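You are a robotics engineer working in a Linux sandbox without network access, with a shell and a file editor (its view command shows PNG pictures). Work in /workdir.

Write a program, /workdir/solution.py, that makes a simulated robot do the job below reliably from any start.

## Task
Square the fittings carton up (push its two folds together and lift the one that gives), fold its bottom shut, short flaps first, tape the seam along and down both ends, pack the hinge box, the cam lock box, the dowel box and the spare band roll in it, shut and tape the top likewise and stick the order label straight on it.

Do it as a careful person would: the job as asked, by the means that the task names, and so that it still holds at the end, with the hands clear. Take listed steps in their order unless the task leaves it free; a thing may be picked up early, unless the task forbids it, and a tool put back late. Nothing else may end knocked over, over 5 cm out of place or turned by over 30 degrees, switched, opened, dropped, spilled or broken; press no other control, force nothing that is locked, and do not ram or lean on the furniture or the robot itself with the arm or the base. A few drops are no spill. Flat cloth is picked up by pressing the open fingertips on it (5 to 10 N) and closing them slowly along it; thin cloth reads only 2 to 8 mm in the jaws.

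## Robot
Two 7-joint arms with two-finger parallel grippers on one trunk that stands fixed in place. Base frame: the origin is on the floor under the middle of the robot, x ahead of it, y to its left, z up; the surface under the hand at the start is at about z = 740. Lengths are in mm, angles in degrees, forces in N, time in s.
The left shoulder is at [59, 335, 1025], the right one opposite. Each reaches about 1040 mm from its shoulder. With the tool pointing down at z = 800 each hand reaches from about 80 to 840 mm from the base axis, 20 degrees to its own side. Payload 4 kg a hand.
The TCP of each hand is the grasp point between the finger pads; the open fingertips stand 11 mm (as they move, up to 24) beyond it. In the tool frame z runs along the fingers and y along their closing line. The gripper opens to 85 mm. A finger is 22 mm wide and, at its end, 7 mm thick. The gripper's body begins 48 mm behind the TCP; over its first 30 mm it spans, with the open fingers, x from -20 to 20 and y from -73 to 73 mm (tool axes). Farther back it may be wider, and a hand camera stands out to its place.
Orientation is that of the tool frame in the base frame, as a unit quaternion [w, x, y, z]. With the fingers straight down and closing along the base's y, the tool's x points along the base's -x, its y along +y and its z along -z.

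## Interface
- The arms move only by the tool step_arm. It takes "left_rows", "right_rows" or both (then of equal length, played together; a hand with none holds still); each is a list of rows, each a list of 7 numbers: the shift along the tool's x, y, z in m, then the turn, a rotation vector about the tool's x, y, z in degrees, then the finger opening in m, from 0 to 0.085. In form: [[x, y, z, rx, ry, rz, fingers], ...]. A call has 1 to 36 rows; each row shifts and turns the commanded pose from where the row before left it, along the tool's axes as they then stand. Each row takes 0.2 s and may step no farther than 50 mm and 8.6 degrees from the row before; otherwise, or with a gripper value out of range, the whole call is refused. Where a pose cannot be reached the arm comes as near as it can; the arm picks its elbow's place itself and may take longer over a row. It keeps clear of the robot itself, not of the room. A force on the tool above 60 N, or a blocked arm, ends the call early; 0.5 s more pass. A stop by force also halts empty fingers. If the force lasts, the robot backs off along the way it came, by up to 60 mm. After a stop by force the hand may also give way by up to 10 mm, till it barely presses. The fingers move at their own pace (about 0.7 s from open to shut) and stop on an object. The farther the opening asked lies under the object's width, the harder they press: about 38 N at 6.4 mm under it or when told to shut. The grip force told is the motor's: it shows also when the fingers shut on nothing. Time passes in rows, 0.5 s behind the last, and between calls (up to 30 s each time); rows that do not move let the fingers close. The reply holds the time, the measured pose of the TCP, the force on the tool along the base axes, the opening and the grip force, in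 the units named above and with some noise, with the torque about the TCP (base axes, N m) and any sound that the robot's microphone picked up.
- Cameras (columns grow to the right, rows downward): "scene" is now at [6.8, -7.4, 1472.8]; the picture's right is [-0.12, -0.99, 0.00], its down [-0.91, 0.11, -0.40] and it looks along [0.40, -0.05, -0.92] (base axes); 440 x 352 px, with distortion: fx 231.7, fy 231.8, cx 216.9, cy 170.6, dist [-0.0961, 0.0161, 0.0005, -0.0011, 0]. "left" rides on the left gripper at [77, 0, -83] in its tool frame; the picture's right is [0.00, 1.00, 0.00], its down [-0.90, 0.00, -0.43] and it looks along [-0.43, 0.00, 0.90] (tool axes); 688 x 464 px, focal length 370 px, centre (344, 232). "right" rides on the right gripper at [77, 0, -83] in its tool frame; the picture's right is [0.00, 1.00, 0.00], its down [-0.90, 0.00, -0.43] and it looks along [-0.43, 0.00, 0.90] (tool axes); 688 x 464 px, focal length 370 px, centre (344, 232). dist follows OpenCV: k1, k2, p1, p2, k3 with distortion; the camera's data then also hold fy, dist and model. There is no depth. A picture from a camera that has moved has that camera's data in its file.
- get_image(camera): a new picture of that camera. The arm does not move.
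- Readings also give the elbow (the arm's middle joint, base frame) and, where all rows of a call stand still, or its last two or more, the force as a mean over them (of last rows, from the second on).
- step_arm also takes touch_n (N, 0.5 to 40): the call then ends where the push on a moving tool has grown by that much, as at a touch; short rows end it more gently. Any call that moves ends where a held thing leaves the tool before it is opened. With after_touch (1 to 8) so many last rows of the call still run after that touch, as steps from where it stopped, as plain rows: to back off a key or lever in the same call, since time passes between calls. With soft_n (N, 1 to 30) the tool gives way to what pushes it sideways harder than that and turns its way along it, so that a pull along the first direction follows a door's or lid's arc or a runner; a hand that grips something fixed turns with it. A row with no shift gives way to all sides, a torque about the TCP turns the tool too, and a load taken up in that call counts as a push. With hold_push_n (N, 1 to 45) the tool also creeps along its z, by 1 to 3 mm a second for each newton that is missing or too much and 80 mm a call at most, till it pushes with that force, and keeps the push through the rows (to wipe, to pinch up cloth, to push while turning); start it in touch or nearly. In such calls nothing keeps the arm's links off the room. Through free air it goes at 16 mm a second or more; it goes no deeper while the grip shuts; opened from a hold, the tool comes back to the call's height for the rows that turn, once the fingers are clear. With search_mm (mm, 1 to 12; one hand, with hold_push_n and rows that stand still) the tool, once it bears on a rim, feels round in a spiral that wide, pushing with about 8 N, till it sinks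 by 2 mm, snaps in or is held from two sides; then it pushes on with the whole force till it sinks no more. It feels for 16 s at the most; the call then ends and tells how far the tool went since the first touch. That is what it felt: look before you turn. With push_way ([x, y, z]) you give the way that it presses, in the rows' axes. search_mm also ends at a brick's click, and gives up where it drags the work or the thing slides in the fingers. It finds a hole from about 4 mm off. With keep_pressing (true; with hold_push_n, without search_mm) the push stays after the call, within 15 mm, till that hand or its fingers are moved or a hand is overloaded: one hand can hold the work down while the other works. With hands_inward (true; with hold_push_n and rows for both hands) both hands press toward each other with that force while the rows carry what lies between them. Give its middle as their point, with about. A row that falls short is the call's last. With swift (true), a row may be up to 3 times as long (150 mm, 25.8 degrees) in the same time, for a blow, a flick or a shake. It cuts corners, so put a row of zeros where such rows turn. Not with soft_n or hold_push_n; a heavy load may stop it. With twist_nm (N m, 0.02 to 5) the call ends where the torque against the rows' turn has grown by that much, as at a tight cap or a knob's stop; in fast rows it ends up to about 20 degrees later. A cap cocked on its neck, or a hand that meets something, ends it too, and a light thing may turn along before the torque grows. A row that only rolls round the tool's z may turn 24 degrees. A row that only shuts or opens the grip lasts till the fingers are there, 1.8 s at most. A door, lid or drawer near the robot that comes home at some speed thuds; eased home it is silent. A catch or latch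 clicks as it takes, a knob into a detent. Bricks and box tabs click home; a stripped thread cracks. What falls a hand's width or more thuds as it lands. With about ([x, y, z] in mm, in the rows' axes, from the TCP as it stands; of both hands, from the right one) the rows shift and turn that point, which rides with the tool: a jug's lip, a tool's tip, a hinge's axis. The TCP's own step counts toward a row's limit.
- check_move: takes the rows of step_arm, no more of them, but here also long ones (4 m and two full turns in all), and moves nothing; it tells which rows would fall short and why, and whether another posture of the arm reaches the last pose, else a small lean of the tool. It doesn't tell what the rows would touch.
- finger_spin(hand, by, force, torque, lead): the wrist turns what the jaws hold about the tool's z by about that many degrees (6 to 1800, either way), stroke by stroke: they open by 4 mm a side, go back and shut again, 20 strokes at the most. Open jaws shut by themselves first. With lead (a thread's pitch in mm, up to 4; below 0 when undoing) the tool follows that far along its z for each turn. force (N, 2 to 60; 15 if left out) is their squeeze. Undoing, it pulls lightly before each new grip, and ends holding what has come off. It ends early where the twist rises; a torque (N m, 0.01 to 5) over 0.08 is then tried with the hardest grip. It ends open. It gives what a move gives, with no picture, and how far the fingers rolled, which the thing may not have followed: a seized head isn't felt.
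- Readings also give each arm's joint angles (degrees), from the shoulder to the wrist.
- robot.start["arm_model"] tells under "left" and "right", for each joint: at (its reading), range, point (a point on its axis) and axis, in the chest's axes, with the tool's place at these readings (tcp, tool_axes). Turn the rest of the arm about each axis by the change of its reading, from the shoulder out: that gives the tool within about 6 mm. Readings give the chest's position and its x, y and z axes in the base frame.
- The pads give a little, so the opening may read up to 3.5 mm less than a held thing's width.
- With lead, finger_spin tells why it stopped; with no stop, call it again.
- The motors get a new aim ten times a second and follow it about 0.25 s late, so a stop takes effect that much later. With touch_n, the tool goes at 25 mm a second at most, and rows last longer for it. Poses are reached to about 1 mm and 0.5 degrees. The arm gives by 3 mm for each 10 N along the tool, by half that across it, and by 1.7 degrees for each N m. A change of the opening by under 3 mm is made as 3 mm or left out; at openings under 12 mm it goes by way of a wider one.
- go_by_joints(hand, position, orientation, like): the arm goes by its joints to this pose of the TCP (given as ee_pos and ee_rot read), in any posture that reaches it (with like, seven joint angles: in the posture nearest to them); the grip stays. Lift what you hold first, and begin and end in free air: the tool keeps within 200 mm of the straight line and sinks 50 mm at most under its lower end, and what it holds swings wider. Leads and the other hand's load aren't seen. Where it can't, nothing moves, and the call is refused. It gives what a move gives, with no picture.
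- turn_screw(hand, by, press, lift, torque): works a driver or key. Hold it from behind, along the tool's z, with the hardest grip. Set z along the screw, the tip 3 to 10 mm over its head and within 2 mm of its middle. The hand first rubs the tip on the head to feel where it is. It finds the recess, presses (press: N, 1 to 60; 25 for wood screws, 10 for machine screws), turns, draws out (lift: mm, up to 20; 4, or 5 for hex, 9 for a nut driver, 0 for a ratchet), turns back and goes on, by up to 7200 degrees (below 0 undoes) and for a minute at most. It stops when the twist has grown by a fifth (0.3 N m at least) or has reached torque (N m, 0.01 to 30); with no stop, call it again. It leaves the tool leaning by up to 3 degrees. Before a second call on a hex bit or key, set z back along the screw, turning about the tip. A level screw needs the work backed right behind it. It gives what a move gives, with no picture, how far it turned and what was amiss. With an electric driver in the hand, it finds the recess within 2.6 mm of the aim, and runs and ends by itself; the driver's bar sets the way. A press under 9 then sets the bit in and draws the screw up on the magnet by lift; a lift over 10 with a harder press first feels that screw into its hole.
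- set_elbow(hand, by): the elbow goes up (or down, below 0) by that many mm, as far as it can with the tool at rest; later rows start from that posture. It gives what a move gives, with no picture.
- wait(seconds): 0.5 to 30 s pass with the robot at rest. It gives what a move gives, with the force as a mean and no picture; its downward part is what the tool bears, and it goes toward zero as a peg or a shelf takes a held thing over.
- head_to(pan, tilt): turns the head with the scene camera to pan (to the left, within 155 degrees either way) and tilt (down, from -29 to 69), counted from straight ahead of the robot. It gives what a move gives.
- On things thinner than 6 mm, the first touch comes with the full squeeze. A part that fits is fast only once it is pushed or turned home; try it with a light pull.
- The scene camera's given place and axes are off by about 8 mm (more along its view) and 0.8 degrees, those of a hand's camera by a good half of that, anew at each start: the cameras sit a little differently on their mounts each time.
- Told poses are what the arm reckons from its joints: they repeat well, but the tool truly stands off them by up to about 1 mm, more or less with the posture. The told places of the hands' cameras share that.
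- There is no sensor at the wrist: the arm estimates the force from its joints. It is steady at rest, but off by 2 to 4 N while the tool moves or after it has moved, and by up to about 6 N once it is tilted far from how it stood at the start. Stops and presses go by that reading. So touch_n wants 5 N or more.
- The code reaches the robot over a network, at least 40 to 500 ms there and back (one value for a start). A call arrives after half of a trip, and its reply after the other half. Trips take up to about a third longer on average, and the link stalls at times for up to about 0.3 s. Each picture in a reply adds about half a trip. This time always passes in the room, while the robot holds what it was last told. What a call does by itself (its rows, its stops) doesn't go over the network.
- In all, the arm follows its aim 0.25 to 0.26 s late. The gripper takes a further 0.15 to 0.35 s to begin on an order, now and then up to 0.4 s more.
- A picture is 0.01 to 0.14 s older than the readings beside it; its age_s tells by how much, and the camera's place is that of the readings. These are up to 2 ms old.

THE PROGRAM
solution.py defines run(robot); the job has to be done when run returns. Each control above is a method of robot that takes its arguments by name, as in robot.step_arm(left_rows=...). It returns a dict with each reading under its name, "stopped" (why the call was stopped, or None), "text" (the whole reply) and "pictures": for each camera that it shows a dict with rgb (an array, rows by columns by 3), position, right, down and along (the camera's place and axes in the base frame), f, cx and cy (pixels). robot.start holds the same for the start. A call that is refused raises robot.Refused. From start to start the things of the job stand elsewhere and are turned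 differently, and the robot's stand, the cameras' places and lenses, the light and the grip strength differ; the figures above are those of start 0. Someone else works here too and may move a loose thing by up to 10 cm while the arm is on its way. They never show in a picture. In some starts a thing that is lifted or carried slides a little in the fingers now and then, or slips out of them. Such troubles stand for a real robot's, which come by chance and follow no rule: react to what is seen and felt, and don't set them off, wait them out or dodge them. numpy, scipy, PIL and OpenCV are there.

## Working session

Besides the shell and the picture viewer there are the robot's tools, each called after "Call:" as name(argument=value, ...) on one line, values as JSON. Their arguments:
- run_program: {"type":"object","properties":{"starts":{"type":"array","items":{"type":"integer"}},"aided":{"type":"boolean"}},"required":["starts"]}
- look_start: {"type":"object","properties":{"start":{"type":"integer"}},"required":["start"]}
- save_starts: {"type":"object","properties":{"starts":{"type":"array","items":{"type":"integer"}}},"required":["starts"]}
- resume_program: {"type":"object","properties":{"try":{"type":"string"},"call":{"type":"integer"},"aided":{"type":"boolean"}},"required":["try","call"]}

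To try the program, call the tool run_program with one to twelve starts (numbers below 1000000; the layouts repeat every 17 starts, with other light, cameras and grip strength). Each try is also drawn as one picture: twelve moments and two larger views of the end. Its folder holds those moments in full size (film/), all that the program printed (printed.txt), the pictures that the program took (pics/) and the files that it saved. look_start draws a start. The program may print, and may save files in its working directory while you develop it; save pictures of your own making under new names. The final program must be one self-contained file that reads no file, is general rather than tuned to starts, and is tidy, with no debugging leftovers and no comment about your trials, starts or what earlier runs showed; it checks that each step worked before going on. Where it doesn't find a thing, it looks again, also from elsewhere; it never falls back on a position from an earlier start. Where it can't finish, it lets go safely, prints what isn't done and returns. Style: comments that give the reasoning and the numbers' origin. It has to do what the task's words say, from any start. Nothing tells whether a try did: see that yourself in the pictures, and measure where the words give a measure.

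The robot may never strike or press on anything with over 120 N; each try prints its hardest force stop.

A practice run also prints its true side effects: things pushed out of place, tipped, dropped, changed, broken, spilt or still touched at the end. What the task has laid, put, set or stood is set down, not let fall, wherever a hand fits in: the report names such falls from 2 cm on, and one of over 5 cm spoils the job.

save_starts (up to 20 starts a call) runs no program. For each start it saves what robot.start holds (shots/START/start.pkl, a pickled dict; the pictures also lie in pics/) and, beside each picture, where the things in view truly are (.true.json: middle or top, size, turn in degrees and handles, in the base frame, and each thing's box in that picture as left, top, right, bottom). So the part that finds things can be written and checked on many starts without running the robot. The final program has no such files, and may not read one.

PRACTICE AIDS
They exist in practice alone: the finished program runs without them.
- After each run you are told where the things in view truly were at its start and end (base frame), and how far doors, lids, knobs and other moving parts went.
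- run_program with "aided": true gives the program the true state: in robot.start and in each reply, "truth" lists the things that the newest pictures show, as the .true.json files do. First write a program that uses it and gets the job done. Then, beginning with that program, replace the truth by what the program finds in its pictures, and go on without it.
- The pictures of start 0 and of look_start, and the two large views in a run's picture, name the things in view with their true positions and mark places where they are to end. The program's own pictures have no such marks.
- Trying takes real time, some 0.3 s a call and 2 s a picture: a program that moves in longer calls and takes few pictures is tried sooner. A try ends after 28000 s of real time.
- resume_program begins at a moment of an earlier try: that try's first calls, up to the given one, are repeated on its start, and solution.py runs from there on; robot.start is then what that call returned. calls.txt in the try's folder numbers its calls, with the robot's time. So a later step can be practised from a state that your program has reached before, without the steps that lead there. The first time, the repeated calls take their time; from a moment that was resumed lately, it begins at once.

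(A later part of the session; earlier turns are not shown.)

```bash
cd /workdir && wc -l src/*.py && ls runs | tail -20
```

```text
   409 src/core.py
   140 src/dbg.py
    18 src/e1.py
    21 src/e2.py
    20 src/e3.py
    18 src/e4.py
    23 src/e5.py
   458 src/eyes.py
   279 src/job.py
    38 src/job0.py
    33 src/plan.py
   669 src/skills.py
  2126 total
043_start12
043_start13
043_start15
043_start4
043_start8
043_start9
044_start10
045_start0
045_start1
045_start10
045_start9
046_start10
047_start0
047_start1
047_start10
047_start14
047_start3
047_start6
047_start8
047_start9
```

```bash
cd /workdir && cat src/core.py
```

```text
import math
import re

import cv2
import numpy as np
from scipy.optimize import least_squares, minimize
from scipy.spatial.distance import cdist
from scipy.spatial.transform import Rotation

LEFT, RIGHT = 'left', 'right'
HANDS = (LEFT, RIGHT)
SIDE = {LEFT: 1, RIGHT: -1}
X, Y, Z = np.eye(3)
TABLE = 740.0


class Trouble(Exception):
    """A step did not work out."""


class Slipped(Trouble):
    """What a hand carried has left its fingers."""


class Refusal(Trouble):
    """The robot would not make a move."""


def expect(good, what):
    if not good:
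        raise Trouble(what)


# ---------------------------------------------------------------- geometry

def vec(*a):
    return np.array(a, float)


def norm(v):
    return float(np.linalg.norm(v))


def unit(v):
    return np.asarray(v, float) / norm(v)


def sin(a):
    return math.sin(math.radians(a))


def cos(a):
    return math.cos(math.radians(a))


def wrap(a, period=360):
    return (a + period / 2) % period - period / 2


def heading(yaw):
    return vec(cos(yaw), sin(yaw), 0)


def yaw_of(v):
    return math.degrees(math.atan2(v[1], v[0]))


def turned(axis, angle):
    return Rotation.from_rotvec(unit(axis) * math.radians(angle)).as_matrix()


def rotvec(R):
    return Rotation.from_matrix(R).as_rotvec()


def matrix(rv):
    return Rotation.from_rotvec(rv).as_matrix()


def skew(vectors):
    """The matrices of the cross products with these vectors."""
    return np.tensordot(vectors, [[[0, 0, 0], [0, 0, -1], [0, 1, 0]], [[0, 0, 1], [0, 0, 0], [-1, 0, 0]],
                                  [[0, -1, 0], [1, 0, 0], [0, 0, 0]]], 1)


def frame(z, x):
    """Tool axes with the fingers along z and the camera on the side of x."""
    z = unit(z)
    x = unit(x - z * (z @ x))
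    return np.column_stack([x, np.cross(z, x), z])


def leaning(way, angle):
    """Direction of fingers that point down and, by angle, toward way."""
    return -Z * cos(angle) + way * sin(angle)


def tip_length(opening):
    """How far the fingertips stand beyond the TCP; they swing on an arc."""
    return float(np.interp(opening, [0, 20, 40, 60, 85], [23, 23.5, 21.8, 18, 10.3]))


def by_tip(point, R, opening=0):
    """The pose that has the middle between the fingertips at point."""
    return point - R[:, 2] * tip_length(opening), R, opening


def shifted(pose, by):
    return (pose[0] + by,) + tuple(pose[1:])


def despite(slide, pose):
    """The pose that brings a thing which has slid in the fingers to where it would be at pose."""
    R = pose[1] @ turned(Y, -slide[2])
    return (pose[0] - R @ (slide[0], 0, slide[1]), R) + tuple(pose[2:])


class Place:
    """A thing's middle and yaw; u runs along it and w across, to the left of u."""

    def __init__(self, x, y, z, yaw):
        self.middle, self.yaw = vec(x, y, z), yaw
        self.u, self.w = heading(yaw), heading(yaw + 90)

    def at(self, u=0, w=0, z=0):
        return self.middle + u * self.u + w * self.w + z * Z

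    def put(self, points):
        """From the thing's own axes into the robot's."""
        return self.middle + points @ np.array([self.u, self.w, Z])

    def near(self, other, mm, deg):
        return norm((other.middle - self.middle)[:2]) < mm and abs(wrap(other.yaw - self.yaw, 180)) < deg

    def but(self, z=None, yaw=None):
        return Place(*self.middle[:2], self.middle[2] if z is None else z, self.yaw if yaw is None else yaw)

    def toward(self, other, f):
        return Place(*self.middle + f * (other.middle - self.middle), self.yaw + f * (other.yaw - self.yaw))

    def facing(self, yaw):
        """The same place of a symmetric thing, with u as near to yaw as can be."""
        return self.but(yaw=yaw + wrap(self.yaw - yaw, 180))


# ---------------------------------------------------------------- the arms

UPPER_ARM, FOREARM, WRIST = 421.0, 315.0, 308.0     # by the arm model; the last is from the wrist's bend to the TCP
END_MARGIN = vec(20, 15, 20, 6, 20, 12, 20)         # degrees that each joint should stay off its ends
NEAR, FAR = 250, 730    # wrist to shoulder, with the elbow at the ends of its range


class Arm:
    """Kinematics from the robot's own arm model, to choose poses that it can follow."""

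    def __init__(self, model, chest):
        self.q0 = vec(*model['at'])
        self.limit, self.middle = np.max(model['range'], 1), np.mean(model['range'], 1)
        self.points = np.array(model['point']) + chest
        self.axes = np.array([unit(a) for a in model['axis']])
        self.cross = skew(self.axes)
        self.tcp = vec(*model['tcp']) + chest
        self.tool = matrix(rotvec(np.array(model['tool_axes']).T))
        self.shoulder = self.points[1]
        self.wall = -700        # y of the wall on the right

    def forward(self, q):
        R, t, points, axes = np.eye(3), np.zeros(3), [], []
        for p, a, K, d in zip(self.points, self.axes, self.cross, np.radians(q - self.q0)):
            points.append(R @ p + t)
            axes.append(R @ a)
            R = R @ (np.eye(3) + math.sin(d) * K + (1 - math.cos(d)) * K @ K)
            t = points[-1] - R @ p
        return R @ self.tcp + t, R @ self.tool, np.array(points), np.array(axes)

    def _jacobian(self, q):
        p, R, points, axes = self.forward(q)
        return p, R, np.vstack([np.einsum('ijk,ik->ji', skew(axes), p - points) / 300, axes.T])

    def follow(self, q, pose):
        """The joints at pose and the miss in mm, if the arm goes there from q by the least joint motion, as it does."""
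        for _ in range(12):
            p, R, J = self._jacobian(q)
            miss = np.r_[(pose[0] - p) / 300, rotvec(pose[1] @ R.T)]
            if norm(miss) < .005:
                break
            dq = J.T @ np.linalg.solve(J @ J.T + 1e-4 * np.eye(6), miss * min(1, .25 / norm(miss)))
            q = np.clip(q + np.degrees(dq), -self.limit + 2 * self.middle, self.limit)
        return q, 300 * norm(miss)

    def swivel(self, q):
        """How far the elbow is swung outward from straight up, about the line from shoulder to wrist."""
        points = self.forward(q)[2]
        line = unit(points[5] - points[1])
        up = unit(Z - line * line[2])
        elbow = points[3] - points[1]
        return math.degrees(math.atan2(elbow @ np.cross(up, line) * np.sign(self.shoulder[1]), elbow @ up))

    def postures(self, pose, bend=1):
        """Joint angles for a pose with the elbow swung out by various angles, and the wrist bent that way (1 or -1).

        They are worked out for an arm without its small offsets, which stands straight up at zero, and then refined."""
        out = pose[0] - WRIST * pose[1][:, 2] - self.shoulder
        line, d = unit(out), np.clip(norm(out), NEAR, FAR)
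        up = unit(Z - line * line[2])
        along = (d * d + UPPER_ARM ** 2 - FOREARM ** 2) / (2 * d)
        _, upright, _, axes = self.forward(np.zeros(7))
        for swivel in (0, 15, 28, 40, 52, 65, 80):
            aside = cos(swivel) * up + sin(swivel) * np.cross(up, line) * np.sign(self.shoulder[1])
            elbow = along * line + math.sqrt(UPPER_ARM ** 2 - along ** 2) * aside
            upper, fore = frame(elbow, line), frame(d * line - elbow, -elbow)
            a, b, c = Rotation.from_matrix(fore.T @ pose[1] @ upright.T).as_euler('ZYZ', True)
            q = vec(*Rotation.from_matrix(upper).as_euler('ZYZ', True), math.degrees(math.acos(upper[:, 2] @ fore[:, 2])),
                    a + 90 - 90 * bend, bend * b, c + 90 - 90 * bend)
            q, miss = self.follow(wrap(q) * np.sign(axes.sum(1)), pose)
            if miss < 2 and (abs(q - self.middle) < self.limit - self.middle - 3).all():
                yield q

    def strain(self, q, poses):
        """How badly the arm follows the poses from q: misses, joints near their ends, the elbow near the wall,
        inward or low, the upper arm so upright that the shoulder may go over, and the forearm turned over."""
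        worst = 0
        for pose in poses:
            q, miss = self.follow(q, pose)
            ends = np.maximum(0, abs(q - self.middle) - (self.limit - self.middle - END_MARGIN))
            swivel = self.swivel(q)
            wall = max(0, self.wall + 90 - self.forward(q)[2][:, 1].min())
            worst = max(worst, max(0, miss - 2) + (ends ** 2).sum() / 15 + (wall / 8) ** 2
                        + (max(0, 5 - swivel) / 10) ** 2 + (max(0, swivel - 50) / 20) ** 2
                        + (np.clip(16 - q[1], 0, 22) / 3.5) ** 2 + (max(0, abs(q[4]) - 105) / 12) ** 2)
        return worst

    def room(self, *poses):
        """The least margin of the poses in mm: to the wrist's reach, and at 4 mm a degree to the end of its bend."""
        margins = []
        for p, R, *_ in poses:
            out = p - WRIST * R[:, 2] - self.shoulder
            d = np.clip(norm(out), NEAR, FAR)
            elbow = math.acos((FOREARM ** 2 + d * d - UPPER_ARM ** 2) / (2 * FOREARM * d))
            bend = math.degrees(math.acos(unit(out) @ R[:, 2]) - .8 * elbow)
            margins += [FAR - norm(out), norm(out) - NEAR - 20, 4 * (self.limit[5] - bend)]
        return min(margins)

    def within_reach(self, pose):
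        """The pose, shifted toward or away from the shoulder as far as it needs."""
        out = unit(pose[0] - WRIST * pose[1][:, 2] - self.shoulder)
        tries = [shifted(pose, d * out) for d in (0, -15, 15, -30, 30, -50, 50, -75, 75, -100, 100, -130)]
        return max(tries, key=lambda t: min(self.room(t), 15))


class Body:
    """The robot, moved by absolute poses (position, axes, opening); None leaves a part as it is."""

    def __init__(self, robot):
        self.robot, self.now = robot, dict(robot.start)
        chest = vec(*self.now['chest position'])
        self.arm = {h: Arm(self.now['arm_model'][h], chest) for h in HANDS}
        self.aim = {h: (*self.pose(h), self.opening(h)) for h in HANDS}
        self.carrying = {}      # hand: name of the thing
        self.heard = ''

    def call(self, name, **arguments):
        try:
            reply = getattr(self.robot, name)(**arguments)
        except self.robot.Refused as refusal:
            raise Refusal(f'the robot refused {name}: {refusal}')
        self.now.update(reply)
        self.heard += ' '.join(re.findall('heard:(.*)', reply['text']))
        stop = reply.get('stopped') or ''
        if stop:    # any stop sets the aims of both hands to where they are
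            self.aim = {h: (*self.pose(h), self.aim[h][2]) for h in HANDS}
        for h in self.carrying:
            if 'left the tool' in stop and h + ' hand' in stop:
                raise Slipped(f'the {self.carrying.pop(h)} slipped out of the fingers')
        return reply

    def pose(self, hand):
        w, x, y, z = self.now[hand + '_ee_rot']
        return vec(*self.now[hand + '_ee_pos']), Rotation.from_quat([x, y, z, w]).as_matrix()

    def opening(self, hand):
        return self.now[hand + '_opening']

    def joints(self, hand):
        return vec(*self.now[hand + '_joint angles'])

    def force(self, hand):
        return vec(*self.now[hand + '_wrist_force'])

    def lag(self, hand):
        """How far the tool is held off its aim: about 0.7 mm per newton, and less noisy than the force."""
        return self.pose(hand)[0] - self.aim[hand][0]

    def wait(self, seconds):
        self.call('wait', seconds=seconds)

    def _rows(self, ways, mm, deg):
        """Cuts ways of equal length into steps of at most mm and deg."""
        rows, last = [], dict(self.aim)
        for goals in zip(*ways.values()):
            legs, n = {}, 1
            for h, goal in zip(ways, goals):
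                new = tuple(a if b is None else b for a, b in zip(last[h], (*goal, None, None)))
                shift, turn = new[0] - last[h][0], rotvec(last[h][1].T @ new[1])
                n = max(n, math.ceil(max(norm(shift) / mm, math.degrees(norm(turn)) / deg) - 1e-6))
                legs[h], last[h] = (last[h], shift, turn, new[2]), new
            rows += [{h: (old[0] + shift * k / n, old[1] @ matrix(turn * k / n), opening)
                      for h, (old, shift, turn, opening) in legs.items()} for k in range(1, n + 1)]
        return rows

    def move(self, mm=40, deg=7, rest=1, touch=None, **ways):
        """Moves the named hands together through a pose or a list of poses each.

        Returns whether it ended at a touch."""
        ways = {h: way if isinstance(way, list) else [way] for h, way in ways.items()}
        rows = self._rows(ways, mm, deg)
        rows += rows[-1:] * rest
        stops = 0
        while rows:
            before, batch = dict(self.aim), {h + '_rows': [] for h in rows[0]}
            for row in rows[:36]:
                for h, (p, R, opening) in row.items():
                    p0, R0, _ = self.aim[h]
                    step = [*R0.T @ (p - p0) / 1000, *np.degrees(rotvec(R0.T @ R)), min(opening, 85) / 1000]
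                    batch[h + '_rows'].append([float(v) for v in step])
                    self.aim[h] = row[h]
            stop = self.call('step_arm', **batch, **({'touch_n': touch} if touch else {}))['stopped']
            if not stop:
                rows = rows[36:]
                continue
            if touch and 'as much as was asked' in stop:
                return True
            expect('left the tool' in stop and stops < 4, stop)
            # Two fingertips that only rested on card count as a grip too: go on from there.
            stops += 1
            done = re.search(r'row (\d+)', stop)
            rows = [{**before, **row} for row in rows[min(int(done[1]) if done else len(rows), len(rows), 36) - 1:]]
            rows = self._rows({h: [rows[0][h]] for h in HANDS}, mm, deg) + rows[1:]
        for h in ways:
            if norm(self.lag(h)) > 24:
                self.aim[h] = (*self.pose(h), self.aim[h][2])
                raise Trouble(f'the {h} hand did not get where it was sent')
        return False

    def feel(self, **ways):
        """Moves slowly where nothing should be, and stops at a push of 12 N, well over the reading's drift."""
        expect(not self.move(mm=5, deg=3, touch=12, **ways), 'something is in the way')

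    def shift(self, opening=None, mm=40, rest=1, **shifts):
        ways = {h: (self.aim[h][0] + by, None, opening) for h, by in shifts.items()}
        return self.move(mm=mm, rest=rest, **ways)

    def grip(self, hand, opening):
        self.move(rest=3, **{hand: (None, None, opening)})

    def route(self, hand, goal):
        """The strain and the poses of a way to goal through free air, rolling the way round that suits the wrist."""
        arm, (p0, R0, _) = self.arm[hand], self.aim[hand]
        axis = np.cross(R0[:, 2], goal[1][:, 2])
        tilt = axis / (norm(axis) + 1e-9) * math.atan2(norm(axis), R0[:, 2] @ goal[1][:, 2])
        roll = yaw_of(((matrix(tilt) @ R0).T @ goal[1])[:, 0])
        routes = []
        for r in (roll, roll - math.copysign(360, roll)):
            way = [arm.within_reach((p0 + f * (goal[0] - p0), matrix(f * tilt) @ R0 @ turned(Z, f * r), *goal[2:]))
                   for f in np.arange(1, 8) / 8] + [goal]
            routes.append((arm.strain(self.joints(hand), way) + abs(r) / 100, way))
            if routes[0][0] < 4:
                break
        return min(routes, key=lambda route: route[0])

    def settle(self, hand, poses):
        """In free air: takes the posture from which the arm follows these poses best, if that gains anything."""
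        arm, q, here = self.arm[hand], self.joints(hand), self.aim[hand]
        now = arm.strain(q, poses)
        if now < 2:
            return
        options = [(arm.strain(other, poses) + norm(other - q) / 100, other, here)
                   for bend in (1, -1) for other in arm.postures(here, bend) if abs(other - q).max() < 100]
        # Turning the wrist over swings the tool wide, so that is done high over the table and away from the other hand.
        raised = [arm.within_reach(shifted(here, f * max(0, 1150 - here[0][2]) * Z)) for f in (1, .5)]
        high = next((pose for pose in raised if arm.strain(q, [pose]) < arm.strain(q, [here]) + 15), here)
        alone = all(norm(high[0] - self.aim[h][0]) > 220 for h in HANDS if h != hand)
        if alone and hand not in self.carrying and min([now] + [option[0] for option in options]) > 8:
            options += [(arm.strain(other, [here] + poses) + 5, other, high)
                        for bend in (1, -1) for other in arm.postures(high, bend)]
        strain, best, pose = min(options, key=lambda option: option[0], default=(now, q, here))
        if strain < now - 1:
            if pose is not here:
                self.move(**{hand: pose})
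            try:
                self.call('go_by_joints', hand=hand, position=pose[0].tolist(), like=best.tolist(),
                          orientation=np.roll(Rotation.from_matrix(pose[1]).as_quat(), 1).tolist())
            except Refusal:
                pass        # the arm then finds a posture as it goes
            if pose is not here:
                self.move(rest=2, **{hand: here})

    def fly(self, **goals):
        """Takes each hand through free air to a pose, or to the first of a list, ready for the rest of it."""
        goals = {h: goal if isinstance(goal, list) else [goal] for h, goal in goals.items()}
        ways = {}
        for h, poses in goals.items():
            strain, ways[h] = self.route(h, poses[0])
            if strain > 12:
                self.settle(h, ways[h] + poses[1:])
        self.move(mm=48, deg=8.4, rest=2, **ways)
        for h, poses in goals.items():
            self.settle(h, poses)
            self.aim[h] = (*self.pose(h), self.aim[h][2])       # relative rows add up small errors
```

```bash
cd /workdir && cat src/job.py && cat src/dbg.py
```

```text
# ---------------------------------------------------------------- where to work

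TURNING = 160   # the carton needs this radius to swing or flip: 146 to its farthest corner


def clearance(discs, points):
    """The least gap between discs on the table (x, y, radius) and points."""
    return (cdist(points[:, :2], discs[:, :2]) - discs[:, 2]).min()


def discs(places, radius):
    return np.array([(*place.middle[:2], radius) for place in places])


def work_spots(body, eyes):
    """Where to stand the carton: across for flips and packing, and more or less lengthwise for taping,
    whose way uses up most of the right arm's reach."""
    right, left = body.arm[RIGHT], body.arm[LEFT]
    fixed, goods = eyes.points(GUN, LABEL), [eyes.points(name) for name in GOODS]

    def space(x, y, front, back):
        """Goods can be moved, so they only count a little."""
        disc = vec(x, y, TURNING)[None]
        gap = min(x - eyes.front - front, eyes.to_leaflet(vec(x, y)) - back, clearance(disc, fixed))
        return 3 * min(gap, 15) - 6 * sum(clearance(disc, points) < 0 for points in goods) - abs(y - 40) / 10

    def taping(x, y, yaw):
        boxes = [Place(x, y, z, yaw) for z in (ON_FLAPS, ON_BOTTOM)]
        return min(min(right.room(gun_pose(b, 150, END, 0), gun_pose(b, 118, 15, 0), gun_pose(b, -121, 3, LEAN),
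                                  gun_pose(b, -145, END, 30)), left.room(beside_pose(b))) for b in boxes)

    def turning(x, y):
        low = Place(x, y, ON_BOTTOM, -90)
        return min(Carry(body, low.but(z=ON_SIDE), low, True, True).margin,
                   left.room(pack_pose(low, 55, 0, 0, 200), pack_pose(low, 55, -25, -17, 68)) + 20)

    grid = [(x, y) for x in eyes.front + np.arange(100, 300, 12) for y in range(-80, 221, 20)]
    # The gun's roll stands out 205 behind the middle at the height of the leaflet's foot.
    spaces = sorted(((space(x, y, 125, 205), x, y) for x, y in grid), reverse=True)
    expect(spaces[0][0] > -120, 'there is no room to work')
    _, x, y, yaw = max((room + min(taping(x, y, yaw), 70) - abs(yaw + 10) / 2, x, y, yaw)
                       for room, x, y in spaces[:50] for yaw in range(-25, 26, 5))
    spaces = sorted(((space(*spot, 95, TURNING) - norm(vec(x, y) - spot) / 10, *spot) for spot in grid), reverse=True)
    across = max(spaces[:70:2], key=lambda s: s[0] + turning(*s[1:]))[1:]
    return Place(*across, ON_FLAPS, -90), Place(x, y, ON_FLAPS, yaw)


def swept(start, goal):
    """Points on the flat carton's outline as it is first shifted and then turned from start to goal."""
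    corners = sheet((-FOLD, FOLD), (-124.5, 124.5), (0, 0))
    outline = np.linspace(corners, corners[[1, 3, 0, 2]], 13)[:12].reshape(-1, 3)
    between = goal.but(yaw=start.yaw)
    places = [start.toward(between, f) for f in np.linspace(0, 1, 5)] + [between.toward(goal, f) for f in np.linspace(0, 1, 6)]
    return np.array([place.put(outline) for place in places])


def squaring_zone(flat, goal, across):
    """Where no goods may be while the flat carton is dragged to goal, squared up and flipped."""
    zone = [discs([Place(*goal.at(-FOLD - 20, ALONG), 0)], 42), discs([squared(goal), across], TURNING),
            discs([Place(*place.at(-165, -40), 0) for place in (squared(goal), across)], 60)]     # the left hand in flips
    if goal is not flat:
        points = swept(flat, goal)[1:].reshape(-1, 3)
        zone.append(np.c_[points[:, :2], np.full(len(points), 8)])
    return np.vstack(zone)


def squaring_place(body, eyes, across):
    """Where to square the carton up: as it lies, or dragged to where fingers fit at its folds and it is in good reach."""
    flat = eyes.place[CARTON]
    fixed, goods = eyes.points(GUN, LABEL), [eyes.points(name)[::3] for name in GOODS]
    fixed_discs = np.c_[fixed[::2, :2], np.zeros(len(fixed[::2]))]

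    def gaps(outline):
        return min(clearance(fixed_discs, outline), eyes.to_leaflet(outline).min())

    def merit(goal):
        left, right = fold_poses(goal)
        lying = squared(goal)
        needs = [hand_gap(right, fixed) - 6, clearance(discs([lying], TURNING), fixed),
                 eyes.to_leaflet(lying.middle) - TURNING, min(goal.at(u, -48)[0] for u in (-FOLD, FOLD)) - eyes.front - 20,
                 body.arm[LEFT].room(shifted(left, 65 * Z)) - 5, body.arm[RIGHT].room(shifted(right, 65 * Z)) - 5]
        return (5 * sum(min(need, 0) for need in needs) - norm((lying.middle - across.middle)[:2]) / 4
                - max(0, abs(goal.yaw + 90) - 12) * 4 - (goal is not flat) * (20 + norm(goal.middle - flat.middle) / 10))

    def on_the_way(goal):
        outlines, zone = swept(flat, goal), squaring_zone(flat, goal, across)
        scrape = min(0, gaps(outlines.reshape(-1, 3)) - min(gaps(outlines[0]) - 1, 8))
        return 10 * scrape - 15 * sum(clearance(zone, points) < 0 for points in goods)

    goals = [Place(*flat.middle + (dx, dy, 0), yaw) for dx in range(-150, 76, 15) for dy in range(-120, 136, 15)
             for yaw in {np.clip(flat.yaw, -100, -80), -90}]
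    return max([flat] + sorted(goals, key=merit)[-120:], key=lambda goal: merit(goal) + on_the_way(goal))


# ---------------------------------------------------------------- the job

class Job:
    """The form that the carton is in tells which step comes next."""

    def __init__(self, robot):
        self.body = Body(robot)
        self.eyes = Eyes(self.body)
        self.surveyed = self.labelled = False
        self.across = self.spot = self.gun_home = self.label_way = None
        self.tapings = {}       # form: how often its seam was taped; None once it is found good
        self.flaws = []
        self.steps = [
            ('square the carton up', self.square), ('stand it bottom up', self.flip),
            ('fold the short bottom flaps', self.short_flaps), ('fold the long bottom flaps', self.long_flaps),
            ('tape the bottom', self.tape), ('turn it over', self.turn_over), ('stand it upright', self.flip),
            ('pack it and fold the short top flaps', self.pack), ('fold the long top flaps', self.long_flaps),
            ('tape the top', self.tape), ('stick the label on', self.label)]

    def stage(self):
        return FORMS.index(self.eyes.model[CARTON])

    def reached(self, place=None):
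        """Notes the next form; the next look checks it."""
        self.eyes.note(CARTON, place or self.eyes.place[CARTON], FORMS[self.stage() + 1])

    def loose_goods(self):
        return [name for name in GOODS if name in self.eyes.place]

    def work_zone(self):
        return discs([self.across, self.spot], TURNING)

    def clear(self, zone):
        """Sets aside the goods that lie in the zone, or that could not be picked up past the open carton."""
        body, eyes = self.body, self.eyes
        corners = FORMS[7].at(self.across.but(z=ON_BOTTOM))
        carton = np.vstack([np.linspace(s[i], s[j], 12) for s in corners for i in range(len(s)) for j in range(i)])
        in_the_way = [name for name in self.loose_goods() if clearance(zone, eyes.points(name)) < 0
                      or self.stage() <= 7 and pick_poses(body, eyes, name, eyes.place[name], carton)[0] < 8]
        for name in sorted(in_the_way, key=lambda n: -pick_poses(body, eyes, n, eyes.place[n], eyes.others(n))[0]):
            park(body, eyes, RIGHT)
            take_good(body, eyes, name)
            set_aside(body, eyes, np.vstack([zone, discs([self.across], TURNING + 35)]))

    def square(self):
        body, eyes = self.body, self.eyes
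        if not self.surveyed:
            survey(body, eyes)
            missing = find(body, eyes, GUN, LABEL, *GOODS)
            expect(not missing, 'not in sight: ' + ', '.join(missing))
            self.surveyed, self.gun_home = True, eyes.place[GUN]
        self.across, self.spot = work_spots(body, eyes)
        flat = eyes.place[CARTON]
        goal = squaring_place(body, eyes, self.across)
        self.clear(np.vstack([squaring_zone(flat, goal, self.across), self.work_zone()]))
        if goal is not flat:
            drag(body, eyes, goal)
        square_up(body, eyes)
        self.reached(squared(eyes.place[CARTON]))

    def flip(self):
        body, eyes, start = self.body, self.eyes, self.eyes.place[CARTON]
        end = self.across.but(z=FORMS[self.stage() + 1].height)
        if Carry(body, start, end, True, True).margin < 15:
            swing(body, eyes, self.across)
        carry(body, eyes, end, flip=True)
        self.reached(end)

    def short_flaps(self):
        swing(self.body, self.eyes, self.across)
        fold_short_flaps(self.body, self.eyes)
        self.reached()

    def long_flaps(self):
        swing(self.body, self.eyes, self.spot)
        fold_long_flaps(self.body, self.eyes)
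        self.reached()

    def tape(self, again=False):
        body, eyes = self.body, self.eyes
        if not eyes.place[CARTON].near(self.spot, 35, 12):
            swing(body, eyes, self.spot)
        box = hold_shut(body, eyes)
        take_gun(body, eyes)
        tape_seam(body, eyes, box)
        if not again:
            self.reached()
        lay_gun(body, eyes, self.gun_home)

    def check_tape(self):
        """Looks at the seam once, and tapes it again if it shows bare card."""
        form = self.stage()
        while self.tapings.setdefault(form, 1):
            top, end = bare_seam(self.body, self.eyes)
            if max(top / .1, end / .4) < 1 or self.tapings[form] == 1:
                self.flaws += ['the tape leaves card bare'] * int(max(top / .1, end / .4) >= 1)
                self.tapings[form] = None
            else:
                self.tapings[form] += 1
                self.tape(again=True)

    def turn_over(self):
        self.check_tape()
        swing(self.body, self.eyes, self.across)
        self.flip()

    def pack(self):
        body, eyes = self.body, self.eyes
        swing(body, eyes, self.across)
        for name in self.loose_goods():
            body.fly(right=watch_pose(body, eyes.place[CARTON]))
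            put_good(body, eyes, take_good(body, eyes, name))
        self.short_flaps()

    def label(self):
        body, eyes = self.body, self.eyes
        if LEFT not in body.carrying:
            self.check_tape()
            swing(body, eyes, label_spot(body, eyes.place[CARTON].facing(0), -70))
            self.label_way = take_label(body, eyes)
        stick_label(body, eyes, self.label_way)
        self.labelled = True
        park(body, eyes, LEFT)
        skew = label_skew(body, eyes)
        if skew is None or skew > 8:
            self.flaws.append('the label is not straight on the carton')

    def let_go(self):
        """Backs both hands off whatever they touch, lays down the gun or a good, and parks."""
        body, eyes = self.body, self.eyes
        body.aim = {h: (*body.pose(h), body.aim[h][2] if h in body.carrying else body.opening(h)) for h in HANDS}
        if RIGHT not in body.carrying and body.opening(RIGHT) < 30 and body.now['right_grip_force'] > 8:
            body.grip(RIGHT, min(85, body.opening(RIGHT) + 12))
        for h in HANDS:
            p, R, _ = body.aim[h]
            back = p - 35 * R[:, 2] * (h not in body.carrying)
            up = max(0, 1060 + 120 * (body.carrying.get(h) == GUN) - p[2])
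            body.move(mm=20, **{h: [(back, R), body.arm[h].within_reach((back + up * Z, R))]})
        park(body, eyes, LEFT)
        if RIGHT in body.carrying:
            lay_gun(body, eyes, self.gun_home)
        park(body, eyes, RIGHT)
        if body.carrying.get(LEFT) in GOODS:
            set_aside(body, eyes, self.work_zone())

    def take_stock(self):
        """Finds out how things stand: the last step may have failed, or done its work all the same."""
        body, eyes, stage = self.body, self.eyes, self.stage()
        if not self.surveyed:
            return
        turning = stage in (5, 6) or stage == 7 and len(self.loose_goods()) == len(GOODS)
        first, last = (4 if stage == 5 else 5, 8) if turning else (max(stage - 1, 7 if stage >= 7 else 0), stage + 1)
        eyes.stances[CARTON] = FORMS[first:last + 1]
        missing = find(body, eyes, CARTON, GUN, *self.loose_goods(), *[LABEL] * (LEFT not in body.carrying))
        expect(CARTON not in missing, 'the carton is in none of the forms that it should have')

    def run(self):
        failures = dict.fromkeys(range(len(FORMS)), 0)
        sound = True
        while not self.labelled:
            stage = self.stage()
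            try:
                if not sound:
                    self.let_go()
                    self.take_stock()
                    sound, stage = True, self.stage()
                self.steps[stage][1]()
            except Trouble as trouble:
                print(f'Trying to {self.steps[stage][0]}: {trouble}.')
                sound = False
                failures[stage] += 1
                if failures[stage] > 3:
                    break
        try:
            self.let_go()
        except Trouble as trouble:
            print(f'Clearing the hands: {trouble}.')
        undone = [] if self.labelled else [name for name, _ in self.steps[self.stage():]]
        print('Not done: ' + '; '.join(undone + self.flaws) + '.' if undone or self.flaws else 'The carton is packed, taped and labelled.')


def run(robot):
    Job(robot).run()


# ---------------------------------------------------------------- debug layer
import sys, time, traceback, pickle
LOG = open('log.txt', 'w')
def log(*a):
    print(*[np.round(x, 1) if isinstance(x, (np.ndarray, float)) else x for x in a], file=LOG, flush=True)
TRUTH = {}
def ts(b):
    t = b.now.get('truth', [])
    if isinstance(t, dict): t = t['things']
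    t = {x['name'].replace('fittings carton ', '').replace('fittings ', ''): x for x in t}
    TRUTH.clear(); TRUTH.update(t); c = t.get('carton')
    if not t: return ''
    o = '%d,%d,%d y%d t%d ' % (*c['centre'], c['yaw'], c['tilt']) if c else ''
    g = lambda n: '%d' % t[n]['now'] if n in t else '.'
    o += 'W ' + ' '.join(g(w + ' wall') for w in ('left', 'right', 'back'))
    for e in ('bottom', 'top'):
        o += ' ' + e[0].upper() + ' ' + ' '.join(g('%s %s flap' % (w, e)) for w in ('left', 'right', 'front', 'back'))
    return o
_call = Body.call
NCALL = [0]
F = lambda v: '[' + ' '.join('%.0f' % x for x in v) + ']'
def _where(depth=2):
    fr = sys._getframe(depth)
    while fr.f_code.co_name in ('move', 'shift', 'grip', 'fly', 'wait', '<lambda>', 'feel', 'approach', 'views_from', 'view', 'look', '<listcomp>', 'press', 'park'): fr = fr.f_back
    return '%s:%d' % (fr.f_code.co_name, fr.f_lineno)
def _dbg_call(self, name, **kw):
    try:
        r = _call(self, name, **kw)
    except Refusal as e:
        log('REFUSED', _where(), str(e)[:300]); raise
    except Slipped as e:
        NCALL[0] += 1; log(NCALL[0], _where(), 'SLIPPED', self.now['stopped']); raise
    NCALL[0] += 1
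    t = ts(self)
    if name != 'get_image':
        hs = [h for h in HANDS if h + '_rows' in kw or kw.get('hand') == h]
        log(NCALL[0], _where(), 'J' * (name == 'go_by_joints'), *['%s%s e%s F%s g%.0f/%.0f' % (h[0], F(self.pose(h)[0]), F(self.lag(h)), F(self.force(h)), self.opening(h), self.now[h + '_grip_force']) for h in hs],
            '|', t, *re.findall('heard:(.*)', r['text']), 'STOP ' + r['stopped'][:130] if r['stopped'] else '', '#', 't%d' % self.now['time_s'], *[F(self.joints(h)) for h in hs])
    return r
Body.call = _dbg_call
def _true_place(name):
    t = TRUTH.get({GUN: 'red tape gun'}.get(name, name))
    if not t: return None
    p = Place(*t['centre'], t['yaw'])
    if name == GUN: return Place(*p.at(-39, -18.4), p.yaw)
    if name == LABEL: return p.but(yaw=p.yaw + 90)
    if name == CARTON: return Place(*TRUTH['inside']['top'], p.yaw) if 'inside' in TRUTH else None
    return p
def _overlay(tag, views, solids):
    ims = []
    for v in views:
        im = np.ascontiguousarray(np.clip(v.rgb * 140, 0, 255).astype(np.uint8)[..., ::-1])
        im[v.hidden > 0] = im[v.hidden > 0] * .8
        for s in solids:
            if v.local(s)[:, 2].min() > 5:
                cv2.polylines(im, [cv2.convexHull(np.int32(v.project(s) * 8))], True, (0, 255, 0), 1, cv2.LINE_AA, 3)
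        ims.append(cv2.resize(im, (im.shape[1] * 464 // im.shape[0], 464)))
    cv2.imwrite('o%03d_%s.jpg' % (NCALL[0], tag), np.hstack(ims), [cv2.IMWRITE_JPEG_QUALITY, 80])
_see, _match, SHARES = Eyes.see, Eyes.match, []
def _dbg_match(self, *a):
    r = _match(self, *a); SHARES.append(r[0]); return r
def _dbg_see(self, name, views):
    SHARES.clear(); t0 = time.process_time(); last = self.place.get(name)
    ok = _see(self, name, views)
    p, t = self.place.get(name), _true_place(name)
    log('  see', name[:6], ok, '+'.join(v.name[0] for v in views), 'sh', F(100 * vec(*SHARES))[:40], *(['%s y%.1f' % (F(p.middle), p.yaw), 'form %d' % FORMS.index(self.model[name]) if name == CARTON else '', F(self.values[name]) if self.values[name] is not None and len(self.values[name]) else ''] if p else []),
        'moved %s %.0f' % (F((p.middle - last.middle)[:2]), wrap(p.yaw - last.yaw, 180)) if last else '',
        'err %s %.1f' % (F((p.middle - t.middle)[:2]), wrap(p.yaw - t.yaw, 180)) if p and t else '', 'cpu %.1f' % (time.process_time() - t0))
    if name == CARTON or not ok or len(views) < 3:
        _overlay(name[:3] + ('' if ok else '_NO'), views, self.solids(name) if p else [])
    return ok
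Eyes.see, Eyes.match = _dbg_see, _dbg_match
_fit = fit
def fit(model, place, views, hidden, *a, **k):
    r = _fit(model, place, views, hidden, *a, **k)
    who = sys._getframe(1).f_code.co_name
    if who in ('<listcomp>', 'slide', 'label_skew', 'calibrate'):
        log('  fit', who, F(r[0].middle), r[0].yaw, r[1], r[2] * 100, r[3]); _overlay('fit', views, model.at(r[0], r[1]))
    return r
def _wrap(name):
    f = globals()[name]
    def g(*a, **k):
        r = f(*a, **k)
        log('  ->', name, *[(F(x.middle) + ' y%.0f' % x.yaw) if isinstance(x, Place) else x for x in (r if isinstance(r, tuple) else [r])]); return r
    globals()[name] = g
for _n in ('bare_seam', 'label_skew', 'work_spots', 'squaring_place', 'gun_slide', 'label_spot'): _wrap(_n)
_print = print
def _stage_print(*a, **k):
    _print(*a, **k)
    if 'file' not in k: _print('!!', *a, file=LOG, flush=True)
print = _stage_print
_gs = gun_slide
def gun_slide(eyes):
    r = _gs(eyes); eyes.body.call('get_image', camera=SCENE) if TRUTH else 0; t = TRUTH.get('red tape gun')
    if t and t.get('handles'):
        p, R = eyes.body.pose(RIGHT); c, h = (vec(*t['centre']) - p) @ R, (vec(*t['handles'][0]) - p) @ R
        log('  true gun: dx %.1f' % (c[0] - 39), 'z at centre %.1f' % (c[2] - 8), 'turn %.1f' % -math.degrees((c[2] - h[2]) / 93))
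    return r
def _flat(x):
    if isinstance(x, Place): return ('P', *x.middle.tolist(), float(x.yaw))
    if isinstance(x, np.ndarray): return ('A', x.tolist())
    if isinstance(x, dict): return {k: _flat(v) for k, v in x.items()}
    if isinstance(x, (list, tuple)): return type(x)(_flat(v) for v in x)
    return x.item() if isinstance(x, np.generic) else x
def _unflat(x):
    if isinstance(x, tuple) and x and x[0] == 'P': return Place(*x[1:])
    if isinstance(x, tuple) and x and x[0] == 'A': return np.array(x[1])
    if isinstance(x, dict): return {k: _unflat(v) for k, v in x.items()}
    if isinstance(x, (list, tuple)): return type(x)(_unflat(v) for v in x)
    return x
def dump(job):
    e, b = job.eyes, job.body
    ids = {n: (FORMS.index(m) if n == CARTON else e.stances[n].index(m)) for n, m in e.model.items()}
    open('state%d.txt' % NCALL[0], 'w').write(repr(_flat(dict(job={k: v for k, v in vars(job).items() if k not in ('body', 'eyes', 'steps')}, ids=ids,
                     eyes={k: v for k, v in vars(e).items() if k not in ('body', 'stances', 'model')},
                     aim=b.aim, carrying=b.carrying, wall=b.arm[RIGHT].wall, call=NCALL[0]))))
STATE = None
def restore(job):
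    s, e, b = _unflat(STATE), job.eyes, job.body
    vars(job).update(s['job']); vars(e).update(s['eyes']); NCALL[0] = s['call']
    for n, k in s['ids'].items(): e.model[n] = FORMS[k] if n == CARTON else e.stances[n][k]
    e.stances[CARTON] = [e.model[CARTON]]
    b.carrying, b.arm[RIGHT].wall = s['carrying'], s['wall']
    b.aim = {h: (*b.pose(h), s['aim'][h][2]) for h in HANDS}
def run(robot):
    job = Job(robot)
    if STATE: restore(job)
    def logged(name, f):
        def g():
            log('==', job.stage(), name, 'call', NCALL[0]); dump(job); f()
        return g
    job.steps = [(n, logged(n, f)) for n, f in job.steps]
    try:
        job.run()
    except Exception:
        log(traceback.format_exc()); raise
    finally:
        log('table', job.eyes.front, job.eyes.right, job.eyes.left, job.eyes.leaflet, {k: np.round(v, 1).tolist() for k, v in job.eyes.error.items()})
```

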